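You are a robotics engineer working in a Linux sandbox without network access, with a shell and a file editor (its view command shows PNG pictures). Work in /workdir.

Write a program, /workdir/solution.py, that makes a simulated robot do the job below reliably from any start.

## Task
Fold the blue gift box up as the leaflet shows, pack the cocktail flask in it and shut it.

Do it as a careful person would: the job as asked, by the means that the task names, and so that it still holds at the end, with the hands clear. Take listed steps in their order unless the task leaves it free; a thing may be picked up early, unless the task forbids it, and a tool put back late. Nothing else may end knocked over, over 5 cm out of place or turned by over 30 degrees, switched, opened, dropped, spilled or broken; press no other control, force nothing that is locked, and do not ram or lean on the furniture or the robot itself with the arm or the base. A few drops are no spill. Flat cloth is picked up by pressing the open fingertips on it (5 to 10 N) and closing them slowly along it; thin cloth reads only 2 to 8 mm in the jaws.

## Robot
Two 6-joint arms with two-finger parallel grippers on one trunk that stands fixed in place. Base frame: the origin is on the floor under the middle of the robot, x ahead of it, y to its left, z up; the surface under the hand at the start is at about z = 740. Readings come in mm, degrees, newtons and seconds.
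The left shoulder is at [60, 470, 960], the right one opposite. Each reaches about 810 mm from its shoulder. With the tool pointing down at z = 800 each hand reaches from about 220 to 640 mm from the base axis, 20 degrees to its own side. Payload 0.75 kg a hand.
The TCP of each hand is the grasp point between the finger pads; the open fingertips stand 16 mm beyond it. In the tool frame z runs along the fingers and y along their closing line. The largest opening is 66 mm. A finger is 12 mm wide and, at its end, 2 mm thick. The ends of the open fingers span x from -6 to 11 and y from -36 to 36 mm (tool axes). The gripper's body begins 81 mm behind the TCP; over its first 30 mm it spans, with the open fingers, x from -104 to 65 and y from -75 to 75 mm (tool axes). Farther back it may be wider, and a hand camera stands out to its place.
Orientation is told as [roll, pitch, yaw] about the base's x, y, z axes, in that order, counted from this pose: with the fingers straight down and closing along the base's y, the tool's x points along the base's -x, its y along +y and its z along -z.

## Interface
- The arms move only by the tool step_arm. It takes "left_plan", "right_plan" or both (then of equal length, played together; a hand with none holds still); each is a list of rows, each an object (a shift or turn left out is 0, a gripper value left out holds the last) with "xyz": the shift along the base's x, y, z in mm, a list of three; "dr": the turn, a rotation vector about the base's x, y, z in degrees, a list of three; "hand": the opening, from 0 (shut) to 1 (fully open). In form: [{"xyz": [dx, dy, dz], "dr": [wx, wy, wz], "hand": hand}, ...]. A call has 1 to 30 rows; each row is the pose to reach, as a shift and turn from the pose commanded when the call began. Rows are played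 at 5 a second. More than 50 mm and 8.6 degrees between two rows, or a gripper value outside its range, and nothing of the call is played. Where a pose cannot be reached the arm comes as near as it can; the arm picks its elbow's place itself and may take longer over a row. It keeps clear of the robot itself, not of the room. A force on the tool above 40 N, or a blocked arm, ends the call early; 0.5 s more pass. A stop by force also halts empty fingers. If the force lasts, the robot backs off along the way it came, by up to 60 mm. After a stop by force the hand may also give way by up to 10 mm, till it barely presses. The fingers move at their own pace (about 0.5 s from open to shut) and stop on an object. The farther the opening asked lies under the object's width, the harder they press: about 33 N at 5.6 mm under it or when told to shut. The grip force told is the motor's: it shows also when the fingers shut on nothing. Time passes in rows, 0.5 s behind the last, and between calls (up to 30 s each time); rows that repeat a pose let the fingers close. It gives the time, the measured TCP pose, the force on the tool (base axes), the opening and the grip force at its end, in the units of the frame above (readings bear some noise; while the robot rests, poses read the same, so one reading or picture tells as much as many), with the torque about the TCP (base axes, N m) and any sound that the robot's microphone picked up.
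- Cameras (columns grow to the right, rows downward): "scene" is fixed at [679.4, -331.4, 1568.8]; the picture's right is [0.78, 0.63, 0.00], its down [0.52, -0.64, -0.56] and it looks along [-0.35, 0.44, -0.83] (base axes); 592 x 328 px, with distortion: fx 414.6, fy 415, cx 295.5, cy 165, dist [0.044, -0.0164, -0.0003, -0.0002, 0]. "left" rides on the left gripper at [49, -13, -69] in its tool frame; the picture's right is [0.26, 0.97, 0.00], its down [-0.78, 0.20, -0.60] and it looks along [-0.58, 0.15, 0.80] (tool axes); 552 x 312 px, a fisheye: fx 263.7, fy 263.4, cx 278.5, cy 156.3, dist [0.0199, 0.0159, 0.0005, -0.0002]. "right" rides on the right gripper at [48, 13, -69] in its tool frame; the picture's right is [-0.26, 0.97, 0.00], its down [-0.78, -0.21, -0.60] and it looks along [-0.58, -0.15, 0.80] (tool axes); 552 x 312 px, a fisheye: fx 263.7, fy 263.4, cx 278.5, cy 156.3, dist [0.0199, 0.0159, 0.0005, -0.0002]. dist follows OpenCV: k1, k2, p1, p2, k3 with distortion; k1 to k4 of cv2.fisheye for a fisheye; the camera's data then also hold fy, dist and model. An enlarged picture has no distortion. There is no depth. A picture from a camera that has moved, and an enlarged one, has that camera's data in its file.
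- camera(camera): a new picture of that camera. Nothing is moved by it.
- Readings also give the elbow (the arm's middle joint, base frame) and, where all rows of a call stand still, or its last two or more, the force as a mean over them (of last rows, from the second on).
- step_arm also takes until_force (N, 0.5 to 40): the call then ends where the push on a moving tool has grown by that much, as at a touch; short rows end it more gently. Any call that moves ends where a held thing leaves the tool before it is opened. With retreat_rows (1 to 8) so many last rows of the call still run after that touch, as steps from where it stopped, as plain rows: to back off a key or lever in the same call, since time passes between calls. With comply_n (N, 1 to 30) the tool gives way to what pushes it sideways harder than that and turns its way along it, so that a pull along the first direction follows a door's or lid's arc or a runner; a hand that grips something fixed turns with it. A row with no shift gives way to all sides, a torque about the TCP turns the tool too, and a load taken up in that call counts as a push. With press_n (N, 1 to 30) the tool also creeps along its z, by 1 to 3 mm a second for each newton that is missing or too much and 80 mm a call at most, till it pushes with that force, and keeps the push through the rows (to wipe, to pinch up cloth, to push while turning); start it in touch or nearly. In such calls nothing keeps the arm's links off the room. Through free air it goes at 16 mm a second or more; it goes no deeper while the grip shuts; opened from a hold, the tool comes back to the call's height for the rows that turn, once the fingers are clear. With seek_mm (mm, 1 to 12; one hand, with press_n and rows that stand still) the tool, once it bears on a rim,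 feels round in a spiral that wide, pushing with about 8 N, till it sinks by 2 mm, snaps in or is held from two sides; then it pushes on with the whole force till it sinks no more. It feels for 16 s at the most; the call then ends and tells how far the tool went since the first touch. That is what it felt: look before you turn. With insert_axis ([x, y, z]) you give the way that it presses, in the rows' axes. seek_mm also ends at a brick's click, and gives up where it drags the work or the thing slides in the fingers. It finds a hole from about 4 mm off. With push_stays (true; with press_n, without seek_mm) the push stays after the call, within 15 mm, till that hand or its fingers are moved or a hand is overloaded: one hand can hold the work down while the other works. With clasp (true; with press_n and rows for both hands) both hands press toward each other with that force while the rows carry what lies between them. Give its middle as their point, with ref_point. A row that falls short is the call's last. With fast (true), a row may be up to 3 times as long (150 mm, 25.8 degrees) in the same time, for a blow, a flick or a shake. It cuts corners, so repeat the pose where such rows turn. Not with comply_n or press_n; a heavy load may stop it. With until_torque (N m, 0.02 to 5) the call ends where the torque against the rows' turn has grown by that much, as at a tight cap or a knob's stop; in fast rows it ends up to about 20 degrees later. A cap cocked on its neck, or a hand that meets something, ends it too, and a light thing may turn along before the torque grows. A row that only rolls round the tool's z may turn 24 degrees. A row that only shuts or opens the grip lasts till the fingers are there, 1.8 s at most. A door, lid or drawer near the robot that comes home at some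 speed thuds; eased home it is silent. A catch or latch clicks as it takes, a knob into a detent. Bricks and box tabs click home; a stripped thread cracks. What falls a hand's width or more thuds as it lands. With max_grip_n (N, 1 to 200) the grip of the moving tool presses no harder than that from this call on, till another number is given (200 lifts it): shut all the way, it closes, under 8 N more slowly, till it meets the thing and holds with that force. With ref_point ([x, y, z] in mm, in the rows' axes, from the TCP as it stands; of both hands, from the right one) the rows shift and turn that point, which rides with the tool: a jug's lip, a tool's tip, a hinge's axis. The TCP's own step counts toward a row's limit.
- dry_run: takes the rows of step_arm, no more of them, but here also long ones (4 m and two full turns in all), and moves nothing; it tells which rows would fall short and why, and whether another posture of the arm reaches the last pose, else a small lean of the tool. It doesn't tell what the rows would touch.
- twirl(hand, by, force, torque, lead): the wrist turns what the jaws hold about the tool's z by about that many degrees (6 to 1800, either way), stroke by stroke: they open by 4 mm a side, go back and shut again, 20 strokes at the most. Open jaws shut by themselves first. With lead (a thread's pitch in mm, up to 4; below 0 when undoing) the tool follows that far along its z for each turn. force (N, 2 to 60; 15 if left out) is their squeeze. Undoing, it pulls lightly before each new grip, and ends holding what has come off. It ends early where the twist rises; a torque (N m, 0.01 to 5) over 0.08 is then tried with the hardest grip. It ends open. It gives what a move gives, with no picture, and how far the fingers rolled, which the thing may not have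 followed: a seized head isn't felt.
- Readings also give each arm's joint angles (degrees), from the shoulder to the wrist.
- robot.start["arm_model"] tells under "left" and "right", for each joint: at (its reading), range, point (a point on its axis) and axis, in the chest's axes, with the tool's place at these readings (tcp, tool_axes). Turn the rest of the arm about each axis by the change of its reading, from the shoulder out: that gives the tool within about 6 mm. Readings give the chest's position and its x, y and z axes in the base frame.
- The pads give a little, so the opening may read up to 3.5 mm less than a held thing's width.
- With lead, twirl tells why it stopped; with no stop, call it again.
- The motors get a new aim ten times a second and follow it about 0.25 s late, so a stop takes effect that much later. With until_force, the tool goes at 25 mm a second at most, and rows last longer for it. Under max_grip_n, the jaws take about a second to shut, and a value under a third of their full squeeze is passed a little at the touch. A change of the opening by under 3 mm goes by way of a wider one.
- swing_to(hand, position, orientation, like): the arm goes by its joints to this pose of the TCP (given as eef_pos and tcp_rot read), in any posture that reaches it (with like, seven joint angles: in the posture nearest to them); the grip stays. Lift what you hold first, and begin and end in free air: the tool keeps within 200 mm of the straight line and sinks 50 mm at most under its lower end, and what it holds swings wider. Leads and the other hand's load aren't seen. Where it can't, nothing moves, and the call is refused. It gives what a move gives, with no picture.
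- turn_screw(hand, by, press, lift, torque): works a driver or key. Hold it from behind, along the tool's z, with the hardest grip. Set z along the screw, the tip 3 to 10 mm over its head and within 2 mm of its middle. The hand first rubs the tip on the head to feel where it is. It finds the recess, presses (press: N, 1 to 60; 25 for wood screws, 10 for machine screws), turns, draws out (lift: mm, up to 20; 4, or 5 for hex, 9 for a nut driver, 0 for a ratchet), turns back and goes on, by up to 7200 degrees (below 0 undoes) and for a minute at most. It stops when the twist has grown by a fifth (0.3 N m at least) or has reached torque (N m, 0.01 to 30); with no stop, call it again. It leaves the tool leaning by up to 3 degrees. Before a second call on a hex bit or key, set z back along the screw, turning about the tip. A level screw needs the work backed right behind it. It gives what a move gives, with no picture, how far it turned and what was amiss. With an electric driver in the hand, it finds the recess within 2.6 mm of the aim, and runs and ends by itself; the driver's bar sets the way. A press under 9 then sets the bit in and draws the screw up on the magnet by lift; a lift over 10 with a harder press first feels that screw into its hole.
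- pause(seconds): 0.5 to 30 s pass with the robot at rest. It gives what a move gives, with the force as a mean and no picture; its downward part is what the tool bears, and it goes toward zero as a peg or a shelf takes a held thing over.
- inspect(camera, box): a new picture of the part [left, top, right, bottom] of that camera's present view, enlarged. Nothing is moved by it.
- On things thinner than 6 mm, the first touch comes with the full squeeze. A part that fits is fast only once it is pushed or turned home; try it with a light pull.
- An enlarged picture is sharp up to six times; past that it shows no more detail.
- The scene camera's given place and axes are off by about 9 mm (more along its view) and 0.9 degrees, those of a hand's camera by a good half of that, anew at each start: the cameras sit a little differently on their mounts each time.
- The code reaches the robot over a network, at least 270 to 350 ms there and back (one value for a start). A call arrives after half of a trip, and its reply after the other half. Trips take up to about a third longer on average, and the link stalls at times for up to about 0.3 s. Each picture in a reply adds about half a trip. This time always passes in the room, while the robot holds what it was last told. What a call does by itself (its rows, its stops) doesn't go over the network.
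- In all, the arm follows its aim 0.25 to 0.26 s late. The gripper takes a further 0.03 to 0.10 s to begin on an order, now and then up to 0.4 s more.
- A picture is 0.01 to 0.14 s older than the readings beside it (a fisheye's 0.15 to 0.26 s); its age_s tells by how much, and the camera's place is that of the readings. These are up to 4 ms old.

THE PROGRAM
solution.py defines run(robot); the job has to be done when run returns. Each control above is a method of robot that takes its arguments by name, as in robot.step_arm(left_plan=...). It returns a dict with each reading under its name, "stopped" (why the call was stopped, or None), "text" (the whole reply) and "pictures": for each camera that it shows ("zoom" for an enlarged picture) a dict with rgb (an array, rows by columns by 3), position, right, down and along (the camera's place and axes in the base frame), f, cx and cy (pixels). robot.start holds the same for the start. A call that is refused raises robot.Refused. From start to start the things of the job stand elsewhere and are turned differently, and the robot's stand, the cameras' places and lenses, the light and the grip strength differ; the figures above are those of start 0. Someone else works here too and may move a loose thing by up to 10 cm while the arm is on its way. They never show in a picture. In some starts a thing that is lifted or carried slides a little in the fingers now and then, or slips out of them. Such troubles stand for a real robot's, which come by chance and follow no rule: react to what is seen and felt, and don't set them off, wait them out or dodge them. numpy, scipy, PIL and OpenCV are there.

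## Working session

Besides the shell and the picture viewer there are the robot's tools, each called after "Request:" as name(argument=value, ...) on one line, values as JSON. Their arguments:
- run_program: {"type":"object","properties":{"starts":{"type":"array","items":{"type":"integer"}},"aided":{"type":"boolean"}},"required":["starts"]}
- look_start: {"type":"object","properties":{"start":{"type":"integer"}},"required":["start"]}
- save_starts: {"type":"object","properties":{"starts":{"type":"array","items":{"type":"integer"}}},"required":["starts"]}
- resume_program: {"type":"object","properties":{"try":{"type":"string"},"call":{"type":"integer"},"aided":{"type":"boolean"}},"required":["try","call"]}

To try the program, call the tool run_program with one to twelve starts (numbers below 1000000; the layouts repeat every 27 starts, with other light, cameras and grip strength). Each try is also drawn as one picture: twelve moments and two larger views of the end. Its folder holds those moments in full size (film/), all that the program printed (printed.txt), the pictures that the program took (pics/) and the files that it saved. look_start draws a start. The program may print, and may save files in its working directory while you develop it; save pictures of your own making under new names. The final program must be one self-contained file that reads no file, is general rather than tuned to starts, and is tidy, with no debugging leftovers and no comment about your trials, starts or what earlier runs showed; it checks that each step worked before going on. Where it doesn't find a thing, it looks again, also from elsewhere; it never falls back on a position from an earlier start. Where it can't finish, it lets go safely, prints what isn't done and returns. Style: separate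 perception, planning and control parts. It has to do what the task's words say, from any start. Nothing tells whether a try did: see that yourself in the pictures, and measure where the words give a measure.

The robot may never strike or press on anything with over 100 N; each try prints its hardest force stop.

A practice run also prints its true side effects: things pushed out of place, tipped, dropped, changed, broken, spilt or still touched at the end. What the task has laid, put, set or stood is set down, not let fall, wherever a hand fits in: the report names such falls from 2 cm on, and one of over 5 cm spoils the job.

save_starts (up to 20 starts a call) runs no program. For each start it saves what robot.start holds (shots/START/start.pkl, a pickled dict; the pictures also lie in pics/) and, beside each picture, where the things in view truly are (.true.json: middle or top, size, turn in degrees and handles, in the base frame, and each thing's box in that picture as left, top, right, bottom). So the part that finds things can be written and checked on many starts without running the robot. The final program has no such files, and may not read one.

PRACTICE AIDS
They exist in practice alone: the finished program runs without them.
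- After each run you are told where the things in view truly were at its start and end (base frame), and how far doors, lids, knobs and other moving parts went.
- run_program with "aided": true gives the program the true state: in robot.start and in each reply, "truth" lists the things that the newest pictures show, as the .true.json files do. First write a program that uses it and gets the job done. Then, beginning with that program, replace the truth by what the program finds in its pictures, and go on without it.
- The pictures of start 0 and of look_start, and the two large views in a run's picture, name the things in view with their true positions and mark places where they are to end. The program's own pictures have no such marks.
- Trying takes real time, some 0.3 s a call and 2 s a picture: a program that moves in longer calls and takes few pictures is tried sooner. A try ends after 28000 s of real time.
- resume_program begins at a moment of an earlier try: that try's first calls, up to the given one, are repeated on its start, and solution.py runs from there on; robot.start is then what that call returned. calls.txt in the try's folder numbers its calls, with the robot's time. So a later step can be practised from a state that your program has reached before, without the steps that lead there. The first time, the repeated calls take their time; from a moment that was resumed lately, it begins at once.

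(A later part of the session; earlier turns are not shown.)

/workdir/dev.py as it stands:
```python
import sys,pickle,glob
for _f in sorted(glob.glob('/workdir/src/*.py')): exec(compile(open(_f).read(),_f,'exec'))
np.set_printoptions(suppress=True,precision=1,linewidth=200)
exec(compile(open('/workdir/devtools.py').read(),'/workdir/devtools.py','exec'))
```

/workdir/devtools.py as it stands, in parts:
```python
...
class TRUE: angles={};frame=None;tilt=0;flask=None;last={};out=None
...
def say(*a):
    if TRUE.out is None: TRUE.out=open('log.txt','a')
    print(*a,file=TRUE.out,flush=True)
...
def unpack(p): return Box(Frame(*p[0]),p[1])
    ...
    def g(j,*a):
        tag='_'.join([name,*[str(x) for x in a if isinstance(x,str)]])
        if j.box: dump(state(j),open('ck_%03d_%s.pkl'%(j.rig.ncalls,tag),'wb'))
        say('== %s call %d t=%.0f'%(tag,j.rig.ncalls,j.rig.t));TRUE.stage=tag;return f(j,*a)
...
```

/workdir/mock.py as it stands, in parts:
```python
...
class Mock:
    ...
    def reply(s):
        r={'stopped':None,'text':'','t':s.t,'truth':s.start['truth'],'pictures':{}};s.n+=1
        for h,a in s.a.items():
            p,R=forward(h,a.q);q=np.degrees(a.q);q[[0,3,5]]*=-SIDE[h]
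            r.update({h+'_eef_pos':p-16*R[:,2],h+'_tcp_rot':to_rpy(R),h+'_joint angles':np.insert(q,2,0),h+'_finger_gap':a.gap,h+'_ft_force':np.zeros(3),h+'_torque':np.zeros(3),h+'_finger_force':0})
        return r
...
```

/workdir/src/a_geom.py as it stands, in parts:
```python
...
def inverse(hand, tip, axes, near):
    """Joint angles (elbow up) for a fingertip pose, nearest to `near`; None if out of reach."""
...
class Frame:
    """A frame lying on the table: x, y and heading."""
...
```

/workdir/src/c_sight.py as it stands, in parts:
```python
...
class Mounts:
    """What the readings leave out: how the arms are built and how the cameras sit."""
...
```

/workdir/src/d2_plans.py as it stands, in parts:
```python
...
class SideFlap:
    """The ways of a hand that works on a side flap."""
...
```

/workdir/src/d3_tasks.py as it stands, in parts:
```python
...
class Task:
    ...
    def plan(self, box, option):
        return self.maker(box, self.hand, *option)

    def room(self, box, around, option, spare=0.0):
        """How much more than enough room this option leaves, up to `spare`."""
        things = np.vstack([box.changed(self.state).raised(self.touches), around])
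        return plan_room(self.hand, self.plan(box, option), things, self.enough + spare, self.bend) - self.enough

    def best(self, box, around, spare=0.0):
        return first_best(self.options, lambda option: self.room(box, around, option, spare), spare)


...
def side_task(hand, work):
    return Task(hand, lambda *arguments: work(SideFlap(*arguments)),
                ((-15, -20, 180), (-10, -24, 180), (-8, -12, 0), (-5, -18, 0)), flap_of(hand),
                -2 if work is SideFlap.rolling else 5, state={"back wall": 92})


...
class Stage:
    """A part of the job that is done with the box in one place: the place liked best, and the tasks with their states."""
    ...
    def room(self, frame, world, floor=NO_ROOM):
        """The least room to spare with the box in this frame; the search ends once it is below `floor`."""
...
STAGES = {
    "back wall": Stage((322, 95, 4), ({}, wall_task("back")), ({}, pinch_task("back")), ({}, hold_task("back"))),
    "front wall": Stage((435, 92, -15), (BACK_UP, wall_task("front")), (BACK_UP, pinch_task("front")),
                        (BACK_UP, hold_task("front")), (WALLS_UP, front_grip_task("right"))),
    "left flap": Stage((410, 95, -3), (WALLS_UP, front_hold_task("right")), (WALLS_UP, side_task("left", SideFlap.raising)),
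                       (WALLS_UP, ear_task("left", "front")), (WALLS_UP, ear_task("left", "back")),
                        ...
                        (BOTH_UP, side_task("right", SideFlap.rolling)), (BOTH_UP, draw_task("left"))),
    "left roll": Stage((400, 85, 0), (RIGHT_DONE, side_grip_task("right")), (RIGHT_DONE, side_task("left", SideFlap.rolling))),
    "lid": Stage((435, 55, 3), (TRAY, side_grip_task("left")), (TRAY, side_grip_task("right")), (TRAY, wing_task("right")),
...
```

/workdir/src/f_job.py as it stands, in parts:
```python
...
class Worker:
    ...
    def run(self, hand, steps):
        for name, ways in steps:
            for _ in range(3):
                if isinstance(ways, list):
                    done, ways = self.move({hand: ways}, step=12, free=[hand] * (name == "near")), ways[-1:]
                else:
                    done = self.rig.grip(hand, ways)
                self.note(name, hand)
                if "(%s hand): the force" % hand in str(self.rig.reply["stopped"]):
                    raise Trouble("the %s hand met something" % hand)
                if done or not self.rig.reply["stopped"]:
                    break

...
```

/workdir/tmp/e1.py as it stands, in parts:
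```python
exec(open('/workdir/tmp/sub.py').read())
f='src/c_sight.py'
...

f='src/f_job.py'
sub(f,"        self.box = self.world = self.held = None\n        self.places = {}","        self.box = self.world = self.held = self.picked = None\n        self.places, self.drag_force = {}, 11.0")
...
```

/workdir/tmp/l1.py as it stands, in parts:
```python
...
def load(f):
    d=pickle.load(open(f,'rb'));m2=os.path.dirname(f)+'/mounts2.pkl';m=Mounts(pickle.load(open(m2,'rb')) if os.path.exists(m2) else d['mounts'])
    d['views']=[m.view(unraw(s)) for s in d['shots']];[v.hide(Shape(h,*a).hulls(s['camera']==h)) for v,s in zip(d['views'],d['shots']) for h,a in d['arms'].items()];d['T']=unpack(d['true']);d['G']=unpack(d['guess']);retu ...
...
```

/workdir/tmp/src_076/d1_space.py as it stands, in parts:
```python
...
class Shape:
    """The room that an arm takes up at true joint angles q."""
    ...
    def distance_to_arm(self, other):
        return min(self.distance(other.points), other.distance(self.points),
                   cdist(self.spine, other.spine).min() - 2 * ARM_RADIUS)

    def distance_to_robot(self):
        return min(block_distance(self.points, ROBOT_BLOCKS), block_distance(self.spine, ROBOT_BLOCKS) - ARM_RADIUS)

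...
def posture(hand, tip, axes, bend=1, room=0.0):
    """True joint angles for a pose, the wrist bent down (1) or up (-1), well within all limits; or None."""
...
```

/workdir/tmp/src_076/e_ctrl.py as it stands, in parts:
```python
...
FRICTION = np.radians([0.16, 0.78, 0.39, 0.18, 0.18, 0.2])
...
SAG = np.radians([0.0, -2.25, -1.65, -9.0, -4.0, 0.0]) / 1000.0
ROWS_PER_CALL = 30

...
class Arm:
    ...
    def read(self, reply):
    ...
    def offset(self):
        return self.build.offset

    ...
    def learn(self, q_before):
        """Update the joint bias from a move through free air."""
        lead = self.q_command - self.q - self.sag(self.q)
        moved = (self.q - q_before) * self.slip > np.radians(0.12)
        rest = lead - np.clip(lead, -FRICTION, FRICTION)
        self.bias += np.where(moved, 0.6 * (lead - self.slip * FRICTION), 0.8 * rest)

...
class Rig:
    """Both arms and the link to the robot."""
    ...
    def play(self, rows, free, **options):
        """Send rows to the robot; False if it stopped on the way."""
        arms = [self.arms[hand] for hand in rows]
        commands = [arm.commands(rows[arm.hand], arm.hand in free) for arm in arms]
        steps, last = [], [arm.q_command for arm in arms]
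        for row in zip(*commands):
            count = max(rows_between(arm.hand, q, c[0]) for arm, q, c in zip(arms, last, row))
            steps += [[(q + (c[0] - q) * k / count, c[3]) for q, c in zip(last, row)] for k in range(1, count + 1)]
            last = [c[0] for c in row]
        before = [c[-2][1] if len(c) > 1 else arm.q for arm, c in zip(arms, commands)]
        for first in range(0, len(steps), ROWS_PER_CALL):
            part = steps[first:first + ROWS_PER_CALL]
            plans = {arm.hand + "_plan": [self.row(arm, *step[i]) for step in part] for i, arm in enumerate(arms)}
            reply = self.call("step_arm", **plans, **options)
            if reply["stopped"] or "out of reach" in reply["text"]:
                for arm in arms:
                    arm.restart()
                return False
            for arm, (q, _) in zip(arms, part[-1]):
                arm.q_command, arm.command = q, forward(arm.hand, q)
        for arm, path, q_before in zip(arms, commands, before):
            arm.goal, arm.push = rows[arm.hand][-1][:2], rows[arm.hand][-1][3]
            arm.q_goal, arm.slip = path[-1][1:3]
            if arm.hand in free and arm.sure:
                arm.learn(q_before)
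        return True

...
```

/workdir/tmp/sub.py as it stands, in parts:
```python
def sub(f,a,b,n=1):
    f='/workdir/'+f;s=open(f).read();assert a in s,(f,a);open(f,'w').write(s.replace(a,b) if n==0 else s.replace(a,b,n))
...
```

```bash
cd /workdir && sed -n '/== pack_flask/,/== fold_wings/p' runs/076_start25/log.txt | sed 's/ F\[[^]]*\]//;s/ e\[[^]]*\]//' | grep -v 'start\|near\|LOOK' | tr -s ' ' | cut -c1-100 | head -22; sed -n '/== lock_sides/,/== pack/p' runs/076_start7/log.txt | sed 's/ F\[[^]]*\]//' | grep -B4 -A4 -m1 'agreeing' | tr -s ' ' | cut -c1-150; sed -n '/^def put_plan/,/^class Wing/p' src/d2_plans.py | grep -v '^$' | cut -c1-150
```

```text
== pack_flask call 434 t=890
440 FLASK [ 579.2 -100.9 -125.3] err [-1.8 1.1 -1.3] 
444 FLASK [ 666.5 -103.7 -125.5] err [-2.5 -1.7 -1.5] 
444 flask at [ 666.5 -103.7 -125.5] 
453 packed [53.8 63.8 23. ] 0.00 
460 FLASK [ 666.5 -102.6 -124.5] err [-2.5 -0.6 -0.5] 
464 FLASK [ 669. -102.1 -125.1] err [-0. -0.1 -1.1] 
464 flask at [ 669. -102.1 -125.1] 
467 down r [ 219. -220. 7.] 0.3 g0.0 
468 drawn r [ 137. -215. 3.] 0.7 g0.0 
469 up r [ 149. -215. 69.] 0.8 g0.0 
473 FLASK [ 663. -102. -130.8] err [-4. -2. 1.2] 
477 FLASK [ 665.9 -100.7 -132.8] err [-1.1 -0.7 -0.8] 
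477 flask at [ 665.9 -100.7 -132.8] 
480 down r [ 212. -216. 13.] 0.4 g0.0 
481 drawn r [ 128. -204. 3.] 0.3 g0.0 
482 up r [ 142. -206. 71.] 0.3 g0.0 
486 FLASK [ 661.1 -98.5 -138.8] err [-1.9 -1.5 0.2] 
490 FLASK [ 661.8 -99. -138. ] err [-1.2 -2. 1. ] 
490 flask at [ 661.8 -99. -138. ] 
493 down r [ 204. -212. 11.] 0.3 g0.0 
494 drawn r [ 120. -196. 3.] 0.4 g0.0 
393 rock 6 0 l [-27. 81. 15.] e[-19.8 -1.5 -1.4] 10.6 g15.2 Q[ 3. -2. 1. -24. -3. 21.] lwt=75 liw=96 x=383 y=88 h=5 
394 rock 14 10 l [-27. 85. 14.] e[-21. 1.9 -2.2] 13.2 g9.0 Q[ 4. -2. 1. -20. -2. 16.] lwt=73 liw=107 
395 rock 14 -6 l [-27. 84. 13.] e[-20.6 0.8 -3.2] 9.6 g11.8 Q[ 3. -1. 1. -30. -2. 29.] lwt=77 liw=102 
396 rock 18 0 l [-27. 84. 12.] e[-20.9 1.7 -3.7] 10.9 g9.2 Q[ 3. -2. 1. -24. -3. 22.] lwt=81 liw=99 heard: click
405 agreeing 0.20 l=-2 rwt=90 lwt=84 liw=97 x=371 y=86 h=1 t=2 
408 LOOK slr [-1.4 4.2 0.5] fw+2 bw+1 l-3 1.7s 
411 carried l [-27. 85. 11.] e[-27.6 -22.5 -1.2] 11.1 g8.5 Q[ 1. -0. 0. -19. -0. 19.] l=-6 x=401 y=26 h=-3 t=9 
418 agreeing 0.05 l=-1 llw=-2 liw=94 x=387 y=12 h=-5 t=0 
421 LOOK slr [-0.4 0.6 0.1] fw+1 bw-0 l+0 1.6s 
def put_plan(flask, lean, side, twist, flip):
    axes = stance(flask, lean, side, flip)
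    def way(lift, **more):
        return Way(flask(FLASK_GRIP, 0, 8 + 0.4 * abs(side) + lift), axes, **more)
    return [("start", [way(70)]), ("down", [way(12), way(-2, rows=3)]), ("free", MAX_GAP), ("up", [way(70)])]
def nudge_plan(flask, hand, end, lean, flip):
    """Hook the shut fingers behind one end of the flask and draw it towards the shoulder."""
    home = unit((shoulder_of(hand) - flask.origin) * (1, 1, 0))
    far = -np.sign(home @ flask.axes[:, 1])
    facing = Frame(0, 0, np.degrees(np.arctan2(home[1], home[0])))
    hook = flask(54, far * 9, 7) if end > 0 else flask(-52, far * FLASK_SIZE[1] / 2, 7)
    pull = unit(home - far * flask.axes[:, 1])
    def way(along, lift):
        return Way(hook + along * pull + lift * UP, stance(facing, lean - 0.2 * (along + 24), 0, flip), 0)
    return [("start", [way(-20, 70)]), ("near", [way(-24, 25)]), ("down", [way(-24, 3)]),
            ("drawn", [way(0, 1), way(30, 0), way(60, 0)]), ("up", [way(45, 8), way(45, 70)])]
def pack_plan(box, lean, flip):
    """Lay the flask in the box, the hand tilted away from the lid."""
    heading = -90 * np.sign(lean)
    level = stance(Frame(0, 0, heading), lean, 0, flip)
    def way(x, z, tilt, **more):
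        return Way(box.frame(x, FLASK_GRIP * sind(heading), z), box.frame.axes @ turn((0, -tilt, 0)) @ level, **more)
    return [("start", [way(-25, 95, 18)]), ("near", [way(-10, 72, 18)]), ("in", [way(-2, 50, 16), way(2, 34, 13)]),
            ("down", [way(4, 17, 10, rows=3)]), ("free", 59),
            ("out", [way(3, 34, 12), way(0, 52, 16), way(-10, 72, 18), way(-35, 110, 18)])]
class Wing:
```

```bash
cd /workdir && sed -n '/== lock_sides/,/== pack/p' runs/076_start7/log.txt | sed 's/ F\[[^]]*\]//' | awk '$1>=370 && $1<=392' | tr -s ' ' | cut -c1-140; grep -h '^[0-9]* places' runs/076_start7/log.txt | sed 's/array//g' | tr -s ' ' | cut -c1-200; for s in 0 2 4 9 10 16 18 22 25; do echo -n "$s:"; grep -c ' Q\[' runs/076_start$s/log.txt | tr '\n' ' '; done; sed -n '/^def joint_room/,/^def /p' src/d1_space.py src/a_geom.py | head -8; grep -n 'BENT_WRIST =' src/*.py
```

```text
376 LOOK slr [-1. 3.6 0.1] fw+3 bw+2 l-2 0.3s l=1 rwt=82 
379 carried r [ -7. -85. 15.] e[-0.1 2.3 -0.3] 1.7 g8.5 riw=98 x=401 y=83 
382 LOOK slr [-1.5 2.2 0.4] fw+3 bw+1 l-2 low+4 lwt-0 0.3s rwt=84 
382 (-10, -24, 180) room 0 
384 near l [-25. 188. 36.] e[-12.6 15. -5.6] 4.3 g26.0 Q[ 1. -1. 2. 6. -1. -7.] rwt=89 riw=92 
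385 up again l [-13. 94. 55.] e[-1.8 6.5 -1.5] 1.6 g26.2 lbe=90 riw=90 low=90 lfe=90 lwt=45 
386 bend l [-13. 92. 54.] e[-1.8 7.3 -0. ] 2.2 g25.8 rwt=91 lwt=68 
387 bend l [-31. 79. 40.] e[-22.5 -6. -9.6] 7.3 g24.5 Q[ 1. 1. 1. -28. 1. 28.] lfe=92 lwt=96 liw=33 x=398 
388 bend l [-33. 77. 36.] e[-24.5 -5. -8.2] 9.6 g25.0 Q[ 2. -0. 1. -26. -1. 26.] riw=88 liw=41 
389 down l [-34. 76. 29.] e[-26.1 -3.9 -9.9] 10.6 g27.0 Q[ 2. -0. 1. -23. -1. 23.] rwt=93 lfe=89 liw=49 
390 down l [-30. 77. 22.] e[-22.4 -3.7 -4.9] 10.6 g26.5 Q[ 3. -1. 1. -22. -2. 22.] liw=57 
391 low l [-28. 77. 16.] e[-20.2 -4.9 -0.3] 10.2 g26.5 Q[ 3. -2. 1. -23. -2. 22.] fw=84 lwt=94 liw=62 
392 shut l [-27. 79. 15.] e[-19.8 -3. -1.2] 10.2 g21.2 Q[ 3. -2. 1. -23. -2. 22.] lwt=90 liw=72 
46 places [([312., 65., 4.]), ([445., 62., -15.]), ([380., 80., 2.]), ([405., 70., 0.]), ([400., 85., 0.]), ([435., 55., 3.])] 
0:0 2:0 4:0 9:0 10:0 16:0 18:0 22:0 25:0 def joint_room(q):
    """Degrees to the nearest joint limit or to the straight wrist."""
    return np.degrees(min((q - SAFE_MIN).min(), (SAFE_MAX - q).min(), abs(q[4]) - STRAIGHT_WRIST))


def joint_line(hand, start, end, step=38.0, swivel=7.0):
src/d1_space.py:9:BENT_WRIST = np.radians(25)
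```

```bash
cd /workdir && grep -n 'STRAIGHT_WRIST =\|SAFE_MIN.*=\|joint_room(\|lru_cache' src/*.py | cut -c1-170; sed -n '/^def plan_room/,/^def /p' src/d1_space.py src/d3_tasks.py | head -24; cat > tmp/r2.py <<'E'
exec(open('/workdir/dev.py').read())
for st in (7,0,2,4,9,10,16,18,22,25):
    d=pickle.load(open(sorted(glob.glob('runs/076_start%d/ck_*'%st))[-1],'rb'));m=Mounts(d['mounts']);print(st,[np.degrees(m.builds[h].offset[4]).round(1) for h in HANDS],end='; ')
print()
for name,st in STAGES.items():
    for a,t in st.work:
        b=Box(Frame(*st.place),a);o,r=t.best(b,np.zeros((1,3)),5);q=None;w=[]
        for n,ways in t.plan(b,o):
            for x in ways if isinstance(ways,list) else []:
                q=posture(t.hand,x.tip,x.axes,t.bend) if q is None else inverse(t.hand,x.tip,x.axes,q);w.append(np.degrees(q[4]))
        if np.abs(w).min()<26: print(name,t.hand,o,round(r),np.round(w).astype(int))
E
python3 tmp/r2.py
```

```text
src/a_geom.py:2:from functools import lru_cache, partial
src/a_geom.py:26:SAFE_MIN = np.radians([-165, -95, 24, -160, -98, -166])
src/a_geom.py:28:STRAIGHT_WRIST = np.radians(12)
src/d1_space.py:23:@lru_cache(None)
src/d1_space.py:34:@lru_cache(None)
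src/d1_space.py:94:    return q if joint_room(q) > room else None
src/d1_space.py:97:def joint_room(q):
src/d1_space.py:158:        if q is None or joint_room(q) < -3:
src/d1_space.py:166:                   joint_room(q) + 3)
src/d3_tasks.py:181:        return min(joint_room(q) - 10, shape.distance_to_robot() - 35, shape.distance(things) - 40, 0.0)
src/d3_tasks.py:194:        if q is not None and joint_room(q) > 12:
7 [np.float64(1.8), np.float64(-0.7)]; 0 [np.float64(-0.8), np.float64(0.5)]; 2 [np.float64(0.8), np.float64(1.1)]; 4 [np.float64(2.0), np.float64(0.3)]; 9 [np.float64(-0.8), np.float64(2.4)]; 10 [np.float64(-1.7), np.float64(0.3)]; 16 [np.float64(0.2), np.float64(-0.7)]; 18 [np.float64(0.9), np.float64(-2.2)]; 22 [np.float64(-0.5), np.float64(1.8)]; 25 [np.float64(2.4), np.float64(-0.7)]; 
back wall right (-15, -35, (-15, -45, 150), 0, 16) 2 [16 15 15 15]
front wall right (0, -35, (-15, -35, 90), 0, 16) 3 [17 17 16 16]
left flap left (14, -90) 5 [28 21]
right flap left (34, -90) 1 [16 29 32]
right flap right ('back', (-15, 48, 180)) 5 [32 30 29 30 29 28 27 27 26 26 25 25 25 24 24 24 25 25 28 29]
right flap right (-15, -20, 180) 5 [40 39 36 35 35 32 31 30 25 24 24 23 22 22 22 21 20 20 22 24 25 31]
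right flap right (-10, -24, 180) 1 [23 19 15 15 15 15 15 21 32 42 49 51 50]
left roll left (-10, -24, 180) 1 [36 31 26 25 23 22 21 12 15 23 28 31 29]
lid left (24, -1) 1 [80 70 70 63 45 28 17 24 37 51 65 78 78 58 37 31 36 41 45 45 44 42 45]
lid left (18,) 5 [91 84 81 78 75 73 72 52 34 22 28 45 56 58 58 58 66]
```

```bash
cd /workdir && awk '$1>=384 && $1<=391' runs/076_start7/log.txt | grep -o 'F\[[^]]*\]' | tr -s ' ' | tr '\n' ' '; echo; grep ' off l' runs/076_start7/log.txt | tail -3 | head -1 | tr -s ' '| cut -c1-170;  cat > tmp/r3.py <<'E'
exec(open('/workdir/dev.py').read())
print(np.degrees(JOINT_MIN),np.degrees(JOINT_MAX))
for st,c in ((7,408),(7,382)):
    d=pickle.load(open('runs/076_start%d/look_%d.pkl'%(st,c),'rb'));print({h:np.degrees(v[0]).round() for h,v in d['arms'].items()})
print(np.degrees(Mounts(d['mounts']).builds['left'].offset))
b=unpack(d['found']);t=side_task('left',SideFlap.rolling);q=None;o=(-10,-24,180)
R=Shape('right',*d['arms']['right'])
for n,ways in t.plan(b,o):
    for x in ways if isinstance(ways,list) else []:
        q=posture('left',x.tip,x.axes) if q is None else inverse('left',x.tip,x.axes,q);s=Shape('left',q,26);print(n,np.degrees(q).round().astype(int),round(s.distance_to_robot()),round(s.distance_to_arm(R)),end='; ')
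E
python3 tmp/r3.py
```

```text
F[-4. 2. 4.] F[-5. 6. 7.] F[1. 5. 3.] F[-2. 3. 5.] F[-1. 6. 6.] F[-0. 5. 7.] F[ 2. 6. 12.] F[ 7. -2. 14.] 
541 off l [-10. 15. 143.] e[-27.8 27.4 -30.8] 14.4 F[ 3. -8. -4.] g25.8 Q[ 0. -5. 5. -12. -11. 15.] tf=33 l=23 x=382 y=92 h=10 
[-175. -104.    2. -175. -105. -175.] [175.  70. 178. 175. 126. 175.]
{'left': array([-52.,  28., 116.,  19.,  27., -68.]), 'right': array([ 37.,   8.,  97.,  25.,  63., -54.])}
{'left': array([-15.,  -1., 105., -26.,  77.,  74.]), 'right': array([ 61.,  51.,  68., -24.,  51.,  76.])}
[ 0.9  0.8 -0.3 -2.7  1.8 -1.8]
start [-11  14 134 -78  36  52] 118 60; near [-17  21 133 -92  31  63] 117 60; up again [-23  21 131 -93  26  59] 116 60; up again [-26  20 130 -90  24  53] 116 60; up again [-28  20 128 -88  23  48] 116 60; up again [-31  21 127 -88  22  46] 116 60; up again [-32  22 125 -88  21  45] 116 60; bend [-38  21 123 -49  12   4] 112 60; bend [-44  21 119   9  15 -55] 107 51; bend [-48  24 115  29  23 -75] 104 30; down [-51  26 112  35  29 -81] 102 16; down [-52  29 111  39  31 -85] 95 12; low [-52  30 111  41  29 -87] 90 13; 
```

```bash
cd /workdir && sed -n '/^def side_task/,/^$/p;/^class Task/,/^def /p' src/d3_tasks.py | grep -v '^$' | head -24 | cut -c1-170; cat > tmp/r4.py <<'E'
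exec(open('/workdir/dev.py').read())
def wmin(t,b,o):
    q=None;w=[]
    for n,ways in t.plan(b,o):
        for x in ways if isinstance(ways,list) else []:
            q=posture(t.hand,x.tip,x.axes,t.bend) if q is None else inverse(t.hand,x.tip,x.axes,q)
            if q is None: return -1
            w.append(abs(np.degrees(q[4])))
    return min(w)
Z=np.zeros((1,3));st=STAGES['left roll'];res=[]
for p in product((380,400,420,440),(40,70,100,130),(-15,0,15)):
    a,t=st.work[0];r0=t.best(Box(Frame(*p),a),Z,5)[1]
    if r0<0: continue
    a,t=st.work[1];b=Box(Frame(*p),a)
    c=[(round(wmin(t,b,o)),o,round(t.room(b,Z,o,5))) for o in t.options];c=[x for x in c if x[2]>=0]
    if c: res.append((max(c),p,round(r0)))
for r in sorted(res,reverse=True)[:9]: print(r)
E
python3 tmp/r4.py
```

```text
class Task:
    """Work for one hand. maker(box, hand, *option) plans it; it may touch panels with these words in their names."""
    def __init__(self, hand, maker, options, touches=(), enough=8.0, bend=1, state=None):
        self.hand, self.maker, self.options, self.touches = hand, maker, list(options), touches
        self.enough, self.bend, self.state = enough, bend, state
    def plan(self, box, option):
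        return self.maker(box, self.hand, *option)
    def room(self, box, around, option, spare=0.0):
        """How much more than enough room this option leaves, up to `spare`."""
        things = np.vstack([box.changed(self.state).raised(self.touches), around])
        return plan_room(self.hand, self.plan(box, option), things, self.enough + spare, self.bend) - self.enough
    def best(self, box, around, spare=0.0):
        return first_best(self.options, lambda option: self.room(box, around, option, spare), spare)
def first_best(options, room, wanted=0.0):
def side_task(hand, work):
    return Task(hand, lambda *arguments: work(SideFlap(*arguments)),
                ((-15, -20, 180), (-10, -24, 180), (-8, -12, 0), (-5, -18, 0)), flap_of(hand),
                -2 if work is SideFlap.rolling else 5, state={"back wall": 92})
((25, (-10, -24, 180), 1), (440, 40, -15), 5)
((24, (-10, -24, 180), 1), (440, 70, -15), 5)
((23, (-10, -24, 180), 1), (420, 40, -15), 5)
((22, (-10, -24, 180), 1), (420, 70, -15), 5)
((21, (-10, -24, 180), 1), (440, 100, -15), 3)
((21, (-10, -24, 180), 1), (400, 40, -15), 3)
((20, (-10, -24, 180), 1), (420, 100, -15), 5)
((19, (-10, -24, 180), 1), (400, 70, -15), 3)
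((19, (-10, -24, 180), 1), (380, 40, -15), 3)
```

```bash
cd /workdir && python3 - <<'E'
exec(open('/workdir/tmp/sub.py').read())
sub('src/d3_tasks.py','"left roll": Stage((400, 85, 0)','"left roll": Stage((420, 65, -12)')
f='src/e_ctrl.py'
sub(f,"self.bias += np.where(moved, 0.6 * (lead - self.slip * FRICTION), 0.8 * rest)","self.bias += np.clip(np.where(moved, 0.6 * (lead - self.slip * FRICTION), 0.8 * rest), -BIAS_STEP, BIAS_STEP)")
sub(f,"ROWS_PER_CALL = 30","BIAS_STEP, ASTRAY = np.radians(0.9), np.radians(10)\nROWS_PER_CALL = 30")
sub(f,'''            if reply["stopped"] or "out of reach" in reply["text"]:''','''            astray = any(np.all(np.abs(arm.q - q)[[3, 5]] > ASTRAY) for arm, (q, _) in zip(arms, part[-1]))
            if reply["stopped"] or astray or "out of reach" in reply["text"]:''')
sub('src/f_job.py','''                if done or not self.rig.reply["stopped"]:
''','''                if done:
''')
s=open('/workdir/devtools.py').read()
s+='''
_play=Rig.play
def _dplay(g,rows,free,**o):
    b={h:a.bias.copy() for h,a in g.arms.items()};r=_play(g,rows,free,**o)
    big=[h for h in rows if h in free and r and np.linalg.norm(g.arms[h].tip-g.arms[h].goal[0])>13]
    if big or not r and not g.reply['stopped']: say(g.ncalls,'ODD',big,[np.degrees(g.arms[h].q-g.arms[h].q_goal).round() for h in big],' / '.join(l for l in g.reply['text'].split('\\n') if not l.startswith(('left_','right_','chest','t:')))[:400])
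    return r
Rig.play=_dplay
'''
open('/workdir/devtools.py','w').write(s)
E
for s in 9 7; do python3 mock.py $s | tail -2 | cut -c1-200; grep 'TROUBLE\|places\|ODD' /tmp/mock_start$s/log.txt | sed 's/array//g' | cut -c1-200; done
```

```text
shut_lid DONE 13 s real
MOCK 9: 344 calls 800 s
46 places [([322.,  95.,   4.]), ([445.,  77., -15.]), ([410.,  95.,  -3.]), ([405.,  70.,   0.]), ([420.,  65., -12.]), ([435.,  55.,   3.])]  
shut_lid DONE 30 s real
MOCK 7: 348 calls 826 s
48 places [([332., 110., -11.]), ([445.,  47., -15.]), ([400.,  65.,   7.]), ([405.,  70.,   0.]), ([420.,  65., -12.]), ([435.,  55.,   3.])]  
```

Request:
run_program(starts=[9,0,5,14,16,25,2,7,18,3,13,19], aided=true)

```text
start 9: the program ran to its end; ended at 984 s after 508 calls; force stops 0; side effects: none; picture: runs/077_start9/film.png
truly, at the start (base frame, mm): blue gift box middle [314.0, 98.0, 741.0], turned -86.0 degrees; cocktail flask middle [482.0, -138.0, 752.0], turned -127.0 degrees; blue gift box inside top [318.0, 98.0, 743.0], turned -86.0 degrees; blue gift box right inner wall middle [324.0, -73.0, 741.0], turned to 0.0 degrees (shut 90.0, open 0.0); blue gift box right wall top middle [322.0, -45.0, 741.0], turned to -0.0 degrees (shut 90.0, open 0.0); blue gift box right outer wall middle [321.0, -16.0, 741.0], turned to -0.0 degrees (shut 90.0, open 0.0); blue gift box left outer wall middle [307.0, 212.0, 741.0], turned to -0.0 degrees (shut 90.0, open 0.0); blue gift box right back ear middle [396.0, -5.0, 741.0], turned to 0.0 degrees (shut 90.0, open 0.0); blue gift box back wall middle [391.0, 102.0, 741.0], turned to -0.0 degrees (shut 90.0, open 0.0); blue gift box left back ear middle [382.0, 209.0, 741.0], turned to 0.0 degrees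 (shut 90.0, open 0.0); blue gift box left wall top middle [305.0, 240.0, 741.0], turned to -0.0 degrees (shut 90.0, open 0.0); blue gift box front wall middle [237.0, 93.0, 741.0], turned to 0.0 degrees (shut 90.0, open 0.0); blue gift box left front ear middle [231.0, 200.0, 741.0], turned to -0.0 degrees (shut 90.0, open 0.0); blue gift box right front ear middle [245.0, -14.0, 741.0], turned to -0.0 degrees (shut 90.0, open 0.0); blue gift box left inner wall middle [303.0, 268.0, 741.0], turned to 0.0 degrees (shut 90.0, open 0.0); blue gift box lid middle [466.0, 107.0, 741.0], turned to -0.0 degrees (shut 90.0, open 0.0)
truly, at the end (base frame, mm): blue gift box middle [426.0, 58.0, 741.0], turned -87.0 degrees; blue gift box right wall top middle [431.0, -27.0, 793.0], turned to 90.3 degrees (shut 90.0, open 0.0); blue gift box right outer wall middle [431.0, -31.0, 767.0], turned to 89.4 degrees (shut 90.0, open 0.0); blue gift box right front ear middle [399.0, -29.0, 768.0], turned to 89.4 degrees (shut 90.0, open 0.0); blue gift box right inner wall middle [430.0, -24.0, 768.0], turned to 88.9 degrees (shut 90.0, open 0.0); blue gift box right lid wing middle [430.0, -15.0, 772.0], turned to 102.0 degrees (shut 90.0, open 0.0); blue gift box left wall top middle [421.0, 143.0, 793.0], turned to 84.9 degrees (shut 90.0, open 0.0); blue gift box lid middle [426.0, 58.0, 790.0], turned to 91.1 degrees (shut 90.0, open 0.0); blue gift box left outer wall middle [420.0, 146.0, 767.0], turned to 89.5 degrees (shut 90.0, open 0.0); blue gift box left front ear middle [389.0, 141.0, 768.0], turned to 89.4 degrees (shut 90.0, open 0.0); blue gift box left inner wall middle [421.0, 139.0, 768.0], turned to 94.3 degrees (shut 90.0, open 0.0); blue gift box left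 lid wing middle [421.0, 131.0, 772.0], turned to 99.8 degrees (shut 90.0, open 0.0); blue gift box tuck flap middle [377.0, 54.0, 766.0], turned to 88.2 degrees (shut 90.0, open 0.0); blue gift box front wall middle [371.0, 54.0, 767.0], turned to 83.7 degrees (shut 90.0, open 0.0); blue gift box back wall middle [476.0, 61.0, 767.0], turned to 91.5 degrees (shut 90.0, open 0.0); leaflet middle [727.0, 219.0, 873.0], turned -95.0 degrees
truly, parts that move: blue gift box right inner wall turns from 90 (shut) to 0 (open) degrees: 0 at the start, 0 to 109.3 on the way, 88.9 at the end; blue gift box right wall top turns from 90 (shut) to 0 (open) degrees: -0 at the start, -0 to 98.3 on the way, 90.3 at the end; blue gift box right outer wall turns from 90 (shut) to 0 (open) degrees: -0 at the start, -0.1 to 97.2 on the way, 89.4 at the end; blue gift box left outer wall turns from 90 (shut) to 0 (open) degrees: -0 at the start, -1.9 to 98.3 on the way, 89.5 at the end; blue gift box right back ear turns from 90 (shut) to 0 (open) degrees: 0 at the start, -0.6 to 138.9 on the way, 89.4 at the end; blue gift box back wall turns from 90 (shut) to 0 (open) degrees: -0 at the start, -0 to 134.7 on the way, 91.5 at the end; blue gift box left back ear turns from 90 (shut) to 0 (open) degrees: 0 at the start, -67.8 to 126.5 on the way, 89.4 at the end; blue gift box left wall top turns from 90 (shut) to 0 (open) degrees: -0 at the start, -0 to 97.3 on the way, 84.9 at the end
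shut_lid DONE 2038 s real

start 0: the program ran to its end; ended at 1101 s after 584 calls; force stops 1, the hardest at 40 N; side effects: none; picture: runs/077_start0/film.png
truly, at the start (base frame, mm): blue gift box middle [323.0, 154.0, 741.0], turned -82.0 degrees; cocktail flask middle [499.0, -77.0, 752.0], turned 152.0 degrees; blue gift box inside top [327.0, 154.0, 743.0], turned -82.0 degrees; blue gift box left back ear middle [382.0, 271.0, 741.0], turned to 0.0 degrees (shut 90.0, open 0.0); blue gift box left lid wing middle [461.0, 270.0, 741.0], turned to 0.0 degrees (shut 90.0, open 0.0); blue gift box left outer wall middle [306.0, 266.0, 741.0], turned to -0.0 degrees (shut 90.0, open 0.0); leaflet middle [484.0, 506.0, 873.0], turned -38.0 degrees; blue gift box left wall top middle [302.0, 295.0, 741.0], turned to -0.0 degrees (shut 90.0, open 0.0); blue gift box left inner wall middle [298.0, 323.0, 741.0], turned to 0.0 degrees (shut 90.0, open 0.0); blue gift box back wall middle [399.0, 165.0, 741.0], turned to -0.0 degrees (shut 90.0, open 0.0); blue gift box right inner wall middle [348.0, -15.0, 741.0], turned to 0.0 degrees (shut 90.0, open 0.0); blue gift box right wall top middle [343.0, 12.0, 741.0], turned to -0.0 degrees (shut 90.0, open 0.0); blue gift box right front ear middle [263.0, 37.0, 741.0], turned to -0.0 degrees (shut 90.0, open 0.0); blue gift box lid middle [474.0, 176.0, 741.0], turned to -0.0 degrees (shut 90.0, open 0.0); blue gift box right outer wall middle [339.0, 41.0, 741.0], turned to -0.0 degrees (shut 90.0, open 0.0); blue gift box left front ear middle [232.0, 249.0, 741.0], turned to -0.0 degrees (shut 90.0, open 0.0)
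truly, at the end (base frame, mm): blue gift box right wall top middle [443.0, -25.0, 793.0], turned to 87.4 degrees (shut 90.0, open 0.0); blue gift box right front ear middle [411.0, -27.0, 768.0], turned to 89.4 degrees (shut 90.0, open 0.0); blue gift box right outer wall middle [443.0, -28.0, 767.0], turned to 89.4 degrees (shut 90.0, open 0.0); blue gift box right inner wall middle [443.0, -21.0, 768.0], turned to 91.8 degrees (shut 90.0, open 0.0); blue gift box right lid wing middle [443.0, -14.0, 772.0], turned to 99.7 degrees (shut 90.0, open 0.0); blue gift box left wall top middle [435.0, 145.0, 793.0], turned to 84.8 degrees (shut 90.0, open 0.0); blue gift box lid middle [439.0, 60.0, 790.0], turned to 91.5 degrees (shut 90.0, open 0.0); blue gift box left front ear middle [403.0, 143.0, 768.0], turned to 89.4 degrees (shut 90.0, open 0.0); blue gift box left outer wall middle [435.0, 148.0, 767.0], turned to 89.5 degrees (shut 90.0, open 0.0); blue gift box left inner wall middle [435.0, 141.0, 768.0], turned to 94.4 degrees (shut 90.0, open 0.0); blue gift box left lid wing middle [436.0, 134.0, 772.0], turned to 99.4 degrees (shut 90.0, open 0.0); leaflet middle [484.0, 506.0, 873.0], turned -38.0 degrees; blue gift box tuck flap middle [390.0, 57.0, 766.0], turned to 87.7 degrees (shut 90.0, open 0.0); blue gift box front wall middle [385.0, 57.0, 767.0], turned to 83.3 degrees (shut 90.0, open 0.0); blue gift box back wall middle [490.0, 62.0, 767.0], turned to 91.2 degrees (shut 90.0, open 0.0)
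truly, parts that move: blue gift box left back ear turns from 90 (shut) to 0 (open) degrees: 0 at the start, -69.6 to 133.6 on the way, 89.4 at the end; blue gift box left lid wing turns from 90 (shut) to 0 (open) degrees: 0 at the start, -0.4 to 172 on the way, 99.4 at the end; blue gift box left outer wall turns from 90 (shut) to 0 (open) degrees: -0 at the start, -0.9 to 94.7 on the way, 89.5 at the end; blue gift box left wall top turns from 90 (shut) to 0 (open) degrees: -0 at the start, -0.2 to 97 on the way, 84.8 at the end; blue gift box left inner wall turns from 90 (shut) to 0 (open) degrees: 0 at the start, 0 to 111.1 on the way, 94.4 at the end; blue gift box back wall turns from 90 (shut) to 0 (open) degrees: -0 at the start, -0 to 139.2 on the way, 91.2 at the end; blue gift box right inner wall turns from 90 (shut) to 0 (open) degrees: 0 at the start, 0 to 110.5 on the way, 91.8 at the end; blue gift box right wall top turns from 90 (shut) to 0 (open) degrees: -0 at the start, -0 to 98.1 on the way, 87.4 at the end
shut_lid DONE 2239 s real

start 5: the program ran to its end; ended at 1013 s after 546 calls; force stops 0; side effects: none; picture: runs/077_start5/film.png
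truly, at the start (base frame, mm): blue gift box middle [441.0, 75.0, 741.0], turned 52.0 degrees; cocktail flask middle [349.0, -243.0, 752.0], turned 48.0 degrees; blue gift box inside top [437.0, 78.0, 743.0], turned 52.0 degrees; blue gift box lid middle [320.0, 169.0, 741.0], turned to -0.0 degrees (shut 90.0, open 0.0); blue gift box back wall middle [379.0, 123.0, 741.0], turned to -0.0 degrees (shut 90.0, open 0.0); blue gift box tuck flap middle [263.0, 213.0, 741.0], turned to -0.0 degrees (shut 90.0, open 0.0); blue gift box left lid wing middle [261.0, 94.0, 741.0], turned to 0.0 degrees (shut 90.0, open 0.0); blue gift box right lid wing middle [378.0, 245.0, 741.0], turned to 0.0 degrees (shut 90.0, open 0.0); blue gift box left back ear middle [315.0, 37.0, 741.0], turned to 0.0 degrees (shut 90.0, open 0.0); blue gift box right back ear middle [446.0, 206.0, 741.0], turned to 0.0 degrees (shut 90.0, open 0.0); blue gift box left inner wall middle [336.0, -60.0, 741.0], turned to 0.0 degrees (shut 90.0, open 0.0); blue gift box left wall top middle [353.0, -38.0, 741.0], turned to -0.0 degrees (shut 90.0, open 0.0); blue gift box left outer wall middle [371.0, -15.0, 741.0], turned to -0.0 degrees (shut 90.0, open 0.0); blue gift box left front ear middle [435.0, -56.0, 741.0], turned to -0.0 degrees (shut 90.0, open 0.0); blue gift box right outer wall middle [510.0, 166.0, 741.0], turned to -0.0 degrees (shut 90.0, open 0.0); blue gift box right wall top middle [528.0, 188.0, 741.0], turned to -0.0 degrees (shut 90.0, open 0.0)
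truly, at the end (base frame, mm): blue gift box right wall top middle [443.0, -27.0, 793.0], turned to 83.5 degrees (shut 90.0, open 0.0); blue gift box right front ear middle [410.0, -28.0, 768.0], turned to 89.4 degrees (shut 90.0, open 0.0); blue gift box right outer wall middle [443.0, -30.0, 767.0], turned to 89.5 degrees (shut 90.0, open 0.0); blue gift box right inner wall middle [443.0, -23.0, 769.0], turned to 95.7 degrees (shut 90.0, open 0.0); blue gift box left wall top middle [435.0, 143.0, 793.0], turned to 83.3 degrees (shut 90.0, open 0.0); blue gift box lid middle [439.0, 58.0, 790.0], turned to 91.2 degrees (shut 90.0, open 0.0); blue gift box left front ear middle [403.0, 142.0, 768.0], turned to 89.4 degrees (shut 90.0, open 0.0); blue gift box left outer wall middle [435.0, 147.0, 767.0], turned to 89.5 degrees (shut 90.0, open 0.0); blue gift box left inner wall middle [436.0, 140.0, 769.0], turned to 95.8 degrees (shut 90.0, open 0.0); blue gift box left lid wing middle [436.0, 132.0, 772.0], turned to 98.8 degrees (shut 90.0, open 0.0); blue gift box tuck flap middle [390.0, 56.0, 766.0], turned to 88.1 degrees (shut 90.0, open 0.0); blue gift box front wall middle [384.0, 56.0, 767.0], turned to 83.0 degrees (shut 90.0, open 0.0); blue gift box back wall middle [490.0, 60.0, 767.0], turned to 91.5 degrees (shut 90.0, open 0.0); leaflet middle [789.0, 69.0, 873.0], turned -82.0 degrees
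truly, parts that move: blue gift box lid turns from 90 (shut) to 0 (open) degrees: -0 at the start, -4.1 to 91.2 on the way, 91.2 at the end; blue gift box back wall turns from 90 (shut) to 0 (open) degrees: -0 at the start, -0 to 138.7 on the way, 91.5 at the end; blue gift box tuck flap turns from 90 (shut) to 0 (open) degrees: -0 at the start, -1.3 to 105.2 on the way, 88.1 at the end; blue gift box left lid wing turns from 90 (shut) to 0 (open) degrees: 0 at the start, -0.3 to 172 on the way, 98.8 at the end; blue gift box right lid wing turns from 90 (shut) to 0 (open) degrees: 0 at the start, 0 to 172 on the way, 99.3 at the end; blue gift box left back ear turns from 90 (shut) to 0 (open) degrees: 0 at the start, -69.3 to 133.9 on the way, 89.4 at the end; blue gift box right back ear turns from 90 (shut) to 0 (open) degrees: 0 at the start, -6.2 to 136.5 on the way, 89.4 at the end; blue gift box left inner wall turns from 90 (shut) to 0 (open) degrees: 0 at the start, 0 to 108.5 on the way, 95.8 at the end
shut_lid DONE 2139 s real

start 14: the program ran to its end; ended at 1146 s after 630 calls; force stops 2, the hardest at 40 N; side effects: none; picture: runs/077_start14/film.png
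truly, at the start (base frame, mm): blue gift box middle [423.0, 28.0, 741.0], turned -24.0 degrees; cocktail flask middle [571.0, -138.0, 752.0], turned 176.0 degrees; blue gift box inside top [425.0, 31.0, 743.0], turned -24.0 degrees; blue gift box left back ear middle [357.0, 141.0, 741.0], turned to 0.0 degrees (shut 90.0, open 0.0); blue gift box left outer wall middle [319.0, 75.0, 741.0], turned to -0.0 degrees (shut 90.0, open 0.0); blue gift box left wall top middle [293.0, 87.0, 741.0], turned to -0.0 degrees (shut 90.0, open 0.0); blue gift box left inner wall middle [267.0, 98.0, 741.0], turned to 0.0 degrees (shut 90.0, open 0.0); blue gift box left lid wing middle [400.0, 207.0, 741.0], turned to 0.0 degrees (shut 90.0, open 0.0); blue gift box left front ear middle [294.0, 3.0, 741.0], turned to -0.0 degrees (shut 90.0, open 0.0); blue gift box back wall middle [455.0, 98.0, 741.0], turned to -0.0 degrees (shut 90.0, open 0.0); blue gift box lid middle [486.0, 166.0, 741.0], turned to -0.0 degrees (shut 90.0, open 0.0); blue gift box front wall middle [391.0, -42.0, 741.0], turned to 0.0 degrees (shut 90.0, open 0.0); blue gift box tuck flap middle [516.0, 232.0, 741.0], turned to -0.0 degrees (shut 90.0, open 0.0); blue gift box right back ear middle [552.0, 52.0, 741.0], turned to 0.0 degrees (shut 90.0, open 0.0); blue gift box right outer wall middle [527.0, -19.0, 741.0], turned to -0.0 degrees (shut 90.0, open 0.0); blue gift box right lid wing middle [573.0, 128.0, 741.0], turned to 0.0 degrees (shut 90.0, open 0.0)
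truly, at the end (base frame, mm): blue gift box middle [459.0, 55.0, 741.0], turned -88.0 degrees; cocktail flask middle [464.0, 56.0, 754.0], turned -87.0 degrees; blue gift box inside top [463.0, 55.0, 743.0], turned -88.0 degrees; blue gift box right lid wing middle [467.0, -20.0, 823.0], turned to 98.7 degrees (shut 90.0, open 0.0); blue gift box left lid wing middle [463.0, 129.0, 823.0], turned to 99.0 degrees (shut 90.0, open 0.0); blue gift box right wall top middle [461.0, -31.0, 792.0], turned to 90.8 degrees (shut 90.0, open 0.0); blue gift box left wall top middle [457.0, 140.0, 793.0], turned to 84.0 degrees (shut 90.0, open 0.0); leaflet middle [535.0, 456.0, 873.0], turned -44.0 degrees; blue gift box tuck flap middle [430.0, 54.0, 871.0], turned to 62.0 degrees (shut 90.0, open 0.0); blue gift box right front ear middle [430.0, -31.0, 768.0], turned to 89.4 degrees (shut 90.0, open 0.0); blue gift box right outer wall middle [461.0, -34.0, 767.0], turned to 89.4 degrees (shut 90.0, open 0.0); blue gift box left front ear middle [425.0, 139.0, 768.0], turned to 89.4 degrees (shut 90.0, open 0.0); blue gift box left outer wall middle [457.0, 143.0, 767.0], turned to 89.5 degrees (shut 90.0, open 0.0); blue gift box right inner wall middle [461.0, -27.0, 768.0], turned to 88.4 degrees (shut 90.0, open 0.0); blue gift box left inner wall middle [457.0, 136.0, 769.0], turned to 95.1 degrees (shut 90.0, open 0.0); blue gift box lid middle [480.0, 55.0, 833.0], turned to 33.9 degrees (shut 90.0, open 0.0)
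truly, parts that move: blue gift box left back ear turns from 90 (shut) to 0 (open) degrees: 0 at the start, -68.8 to 133 on the way, 89.4 at the end; blue gift box left outer wall turns from 90 (shut) to 0 (open) degrees: -0 at the start, -1.6 to 94.5 on the way, 89.5 at the end; blue gift box left wall top turns from 90 (shut) to 0 (open) degrees: -0 at the start, -0.3 to 97.9 on the way, 84 at the end; blue gift box left inner wall turns from 90 (shut) to 0 (open) degrees: 0 at the start, -0.1 to 110.7 on the way, 95.1 at the end; blue gift box left lid wing turns from 90 (shut) to 0 (open) degrees: 0 at the start, -0.3 to 172 on the way, 99 at the end; blue gift box left front ear turns from 90 (shut) to 0 (open) degrees: -0 at the start, -29.7 to 147.8 on the way, 89.4 at the end; blue gift box back wall turns from 90 (shut) to 0 (open) degrees: -0 at the start, -0.1 to 138.7 on the way, 91.5 at the end; blue gift box lid turns from 90 (shut) to 0 (open) degrees: -0 at the start, -3.9 to 60 on the way, 33.9 at the end
shut_lid shut the lid (the left hand has no room for its work) 2422 s real

start 16: the program ran to its end; ended at 1018 s after 508 calls; force stops 0; side effects: none; picture: runs/077_start16/film.png
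truly, at the start (base frame, mm): blue gift box middle [351.0, 129.0, 741.0], turned -80.0 degrees; cocktail flask middle [499.0, -113.0, 752.0], turned -14.0 degrees; blue gift box inside top [355.0, 130.0, 743.0], turned -80.0 degrees; blue gift box right inner wall middle [381.0, -39.0, 741.0], turned to 0.0 degrees (shut 90.0, open 0.0); blue gift box left outer wall middle [331.0, 241.0, 741.0], turned to -0.0 degrees (shut 90.0, open 0.0); blue gift box left back ear middle [406.0, 248.0, 741.0], turned to 0.0 degrees (shut 90.0, open 0.0); blue gift box back wall middle [427.0, 143.0, 741.0], turned to -0.0 degrees (shut 90.0, open 0.0); blue gift box left wall top middle [325.0, 270.0, 741.0], turned to -0.0 degrees (shut 90.0, open 0.0); blue gift box right wall top middle [376.0, -12.0, 741.0], turned to -0.0 degrees (shut 90.0, open 0.0); blue gift box left inner wall middle [320.0, 297.0, 741.0], turned to 0.0 degrees (shut 90.0, open 0.0); blue gift box left front ear middle [257.0, 221.0, 741.0], turned to -0.0 degrees (shut 90.0, open 0.0); blue gift box front wall middle [275.0, 115.0, 741.0], turned to 0.0 degrees (shut 90.0, open 0.0); blue gift box right outer wall middle [371.0, 17.0, 741.0], turned to -0.0 degrees (shut 90.0, open 0.0); blue gift box left lid wing middle [485.0, 250.0, 741.0], turned to 0.0 degrees (shut 90.0, open 0.0); blue gift box lid middle [501.0, 156.0, 741.0], turned to -0.0 degrees (shut 90.0, open 0.0); blue gift box right back ear middle [444.0, 37.0, 741.0], turned to 0.0 degrees (shut 90.0, open 0.0)
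truly, at the end (base frame, mm): blue gift box right wall top middle [438.0, -29.0, 793.0], turned to 88.6 degrees (shut 90.0, open 0.0); blue gift box right outer wall middle [438.0, -32.0, 767.0], turned to 89.4 degrees (shut 90.0, open 0.0); blue gift box right front ear middle [406.0, -30.0, 768.0], turned to 89.4 degrees (shut 90.0, open 0.0); blue gift box right inner wall middle [438.0, -25.0, 768.0], turned to 90.5 degrees (shut 90.0, open 0.0); blue gift box left wall top middle [434.0, 141.0, 793.0], turned to 83.2 degrees (shut 90.0, open 0.0); blue gift box lid middle [437.0, 56.0, 790.0], turned to 91.3 degrees (shut 90.0, open 0.0); blue gift box left front ear middle [402.0, 141.0, 768.0], turned to 89.4 degrees (shut 90.0, open 0.0); blue gift box left outer wall middle [434.0, 145.0, 767.0], turned to 89.5 degrees (shut 90.0, open 0.0); blue gift box left inner wall middle [434.0, 138.0, 769.0], turned to 96.0 degrees (shut 90.0, open 0.0); blue gift box left lid wing middle [435.0, 130.0, 772.0], turned to 98.8 degrees (shut 90.0, open 0.0); blue gift box tuck flap middle [387.0, 55.0, 766.0], turned to 88.0 degrees (shut 90.0, open 0.0); blue gift box front wall middle [382.0, 55.0, 767.0], turned to 83.5 degrees (shut 90.0, open 0.0); leaflet middle [776.0, 159.0, 873.0], turned -88.0 degrees
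truly, parts that move: blue gift box right inner wall turns from 90 (shut) to 0 (open) degrees: 0 at the start, 0 to 109.7 on the way, 90.5 at the end; blue gift box left outer wall turns from 90 (shut) to 0 (open) degrees: -0 at the start, -1.3 to 94.7 on the way, 89.5 at the end; blue gift box left back ear turns from 90 (shut) to 0 (open) degrees: 0 at the start, -69 to 135.5 on the way, 89.4 at the end; blue gift box back wall turns from 90 (shut) to 0 (open) degrees: -0 at the start, -0 to 138.1 on the way, 91.4 at the end; blue gift box left wall top turns from 90 (shut) to 0 (open) degrees: -0 at the start, -0.1 to 97.6 on the way, 83.2 at the end; blue gift box right wall top turns from 90 (shut) to 0 (open) degrees: -0 at the start, -0 to 97.8 on the way, 88.6 at the end; blue gift box left inner wall turns from 90 (shut) to 0 (open) degrees: 0 at the start, 0 to 109.7 on the way, 96 at the end; blue gift box left front ear turns from 90 (shut) to 0 (open) degrees: -0 at the start, -29.8 to 148 on the way, 89.4 at the end
shut_lid DONE 2076 s real

start 25: the program ran to its end; ended at 1144 s after 588 calls; force stops 0; side effects: none; picture: runs/077_start25/film.png
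truly, at the start (base frame, mm): blue gift box middle [365.0, 58.0, 741.0], turned -31.0 degrees; cocktail flask middle [637.0, 93.0, 752.0], turned -133.0 degrees; blue gift box inside top [367.0, 61.0, 743.0], turned -31.0 degrees; blue gift box left lid wing middle [363.0, 238.0, 741.0], turned to 0.0 degrees (shut 90.0, open 0.0); blue gift box lid middle [444.0, 188.0, 741.0], turned to -0.0 degrees (shut 90.0, open 0.0); blue gift box tuck flap middle [482.0, 249.0, 741.0], turned to -0.0 degrees (shut 90.0, open 0.0); blue gift box left back ear middle [313.0, 178.0, 741.0], turned to 0.0 degrees (shut 90.0, open 0.0); blue gift box back wall middle [405.0, 124.0, 741.0], turned to -0.0 degrees (shut 90.0, open 0.0); blue gift box right front ear middle [417.0, -62.0, 741.0], turned to -0.0 degrees (shut 90.0, open 0.0); blue gift box front wall middle [325.0, -8.0, 741.0], turned to 0.0 degrees (shut 90.0, open 0.0); leaflet middle [544.0, 420.0, 873.0], turned -36.0 degrees; blue gift box right lid wing middle [526.0, 139.0, 741.0], turned to 0.0 degrees (shut 90.0, open 0.0); blue gift box left outer wall middle [268.0, 117.0, 741.0], turned to -0.0 degrees (shut 90.0, open 0.0); blue gift box left wall top middle [243.0, 132.0, 741.0], turned to -0.0 degrees (shut 90.0, open 0.0); blue gift box right outer wall middle [463.0, -1.0, 741.0], turned to -0.0 degrees (shut 90.0, open 0.0); blue gift box right back ear middle [496.0, 67.0, 741.0], turned to 0.0 degrees (shut 90.0, open 0.0)
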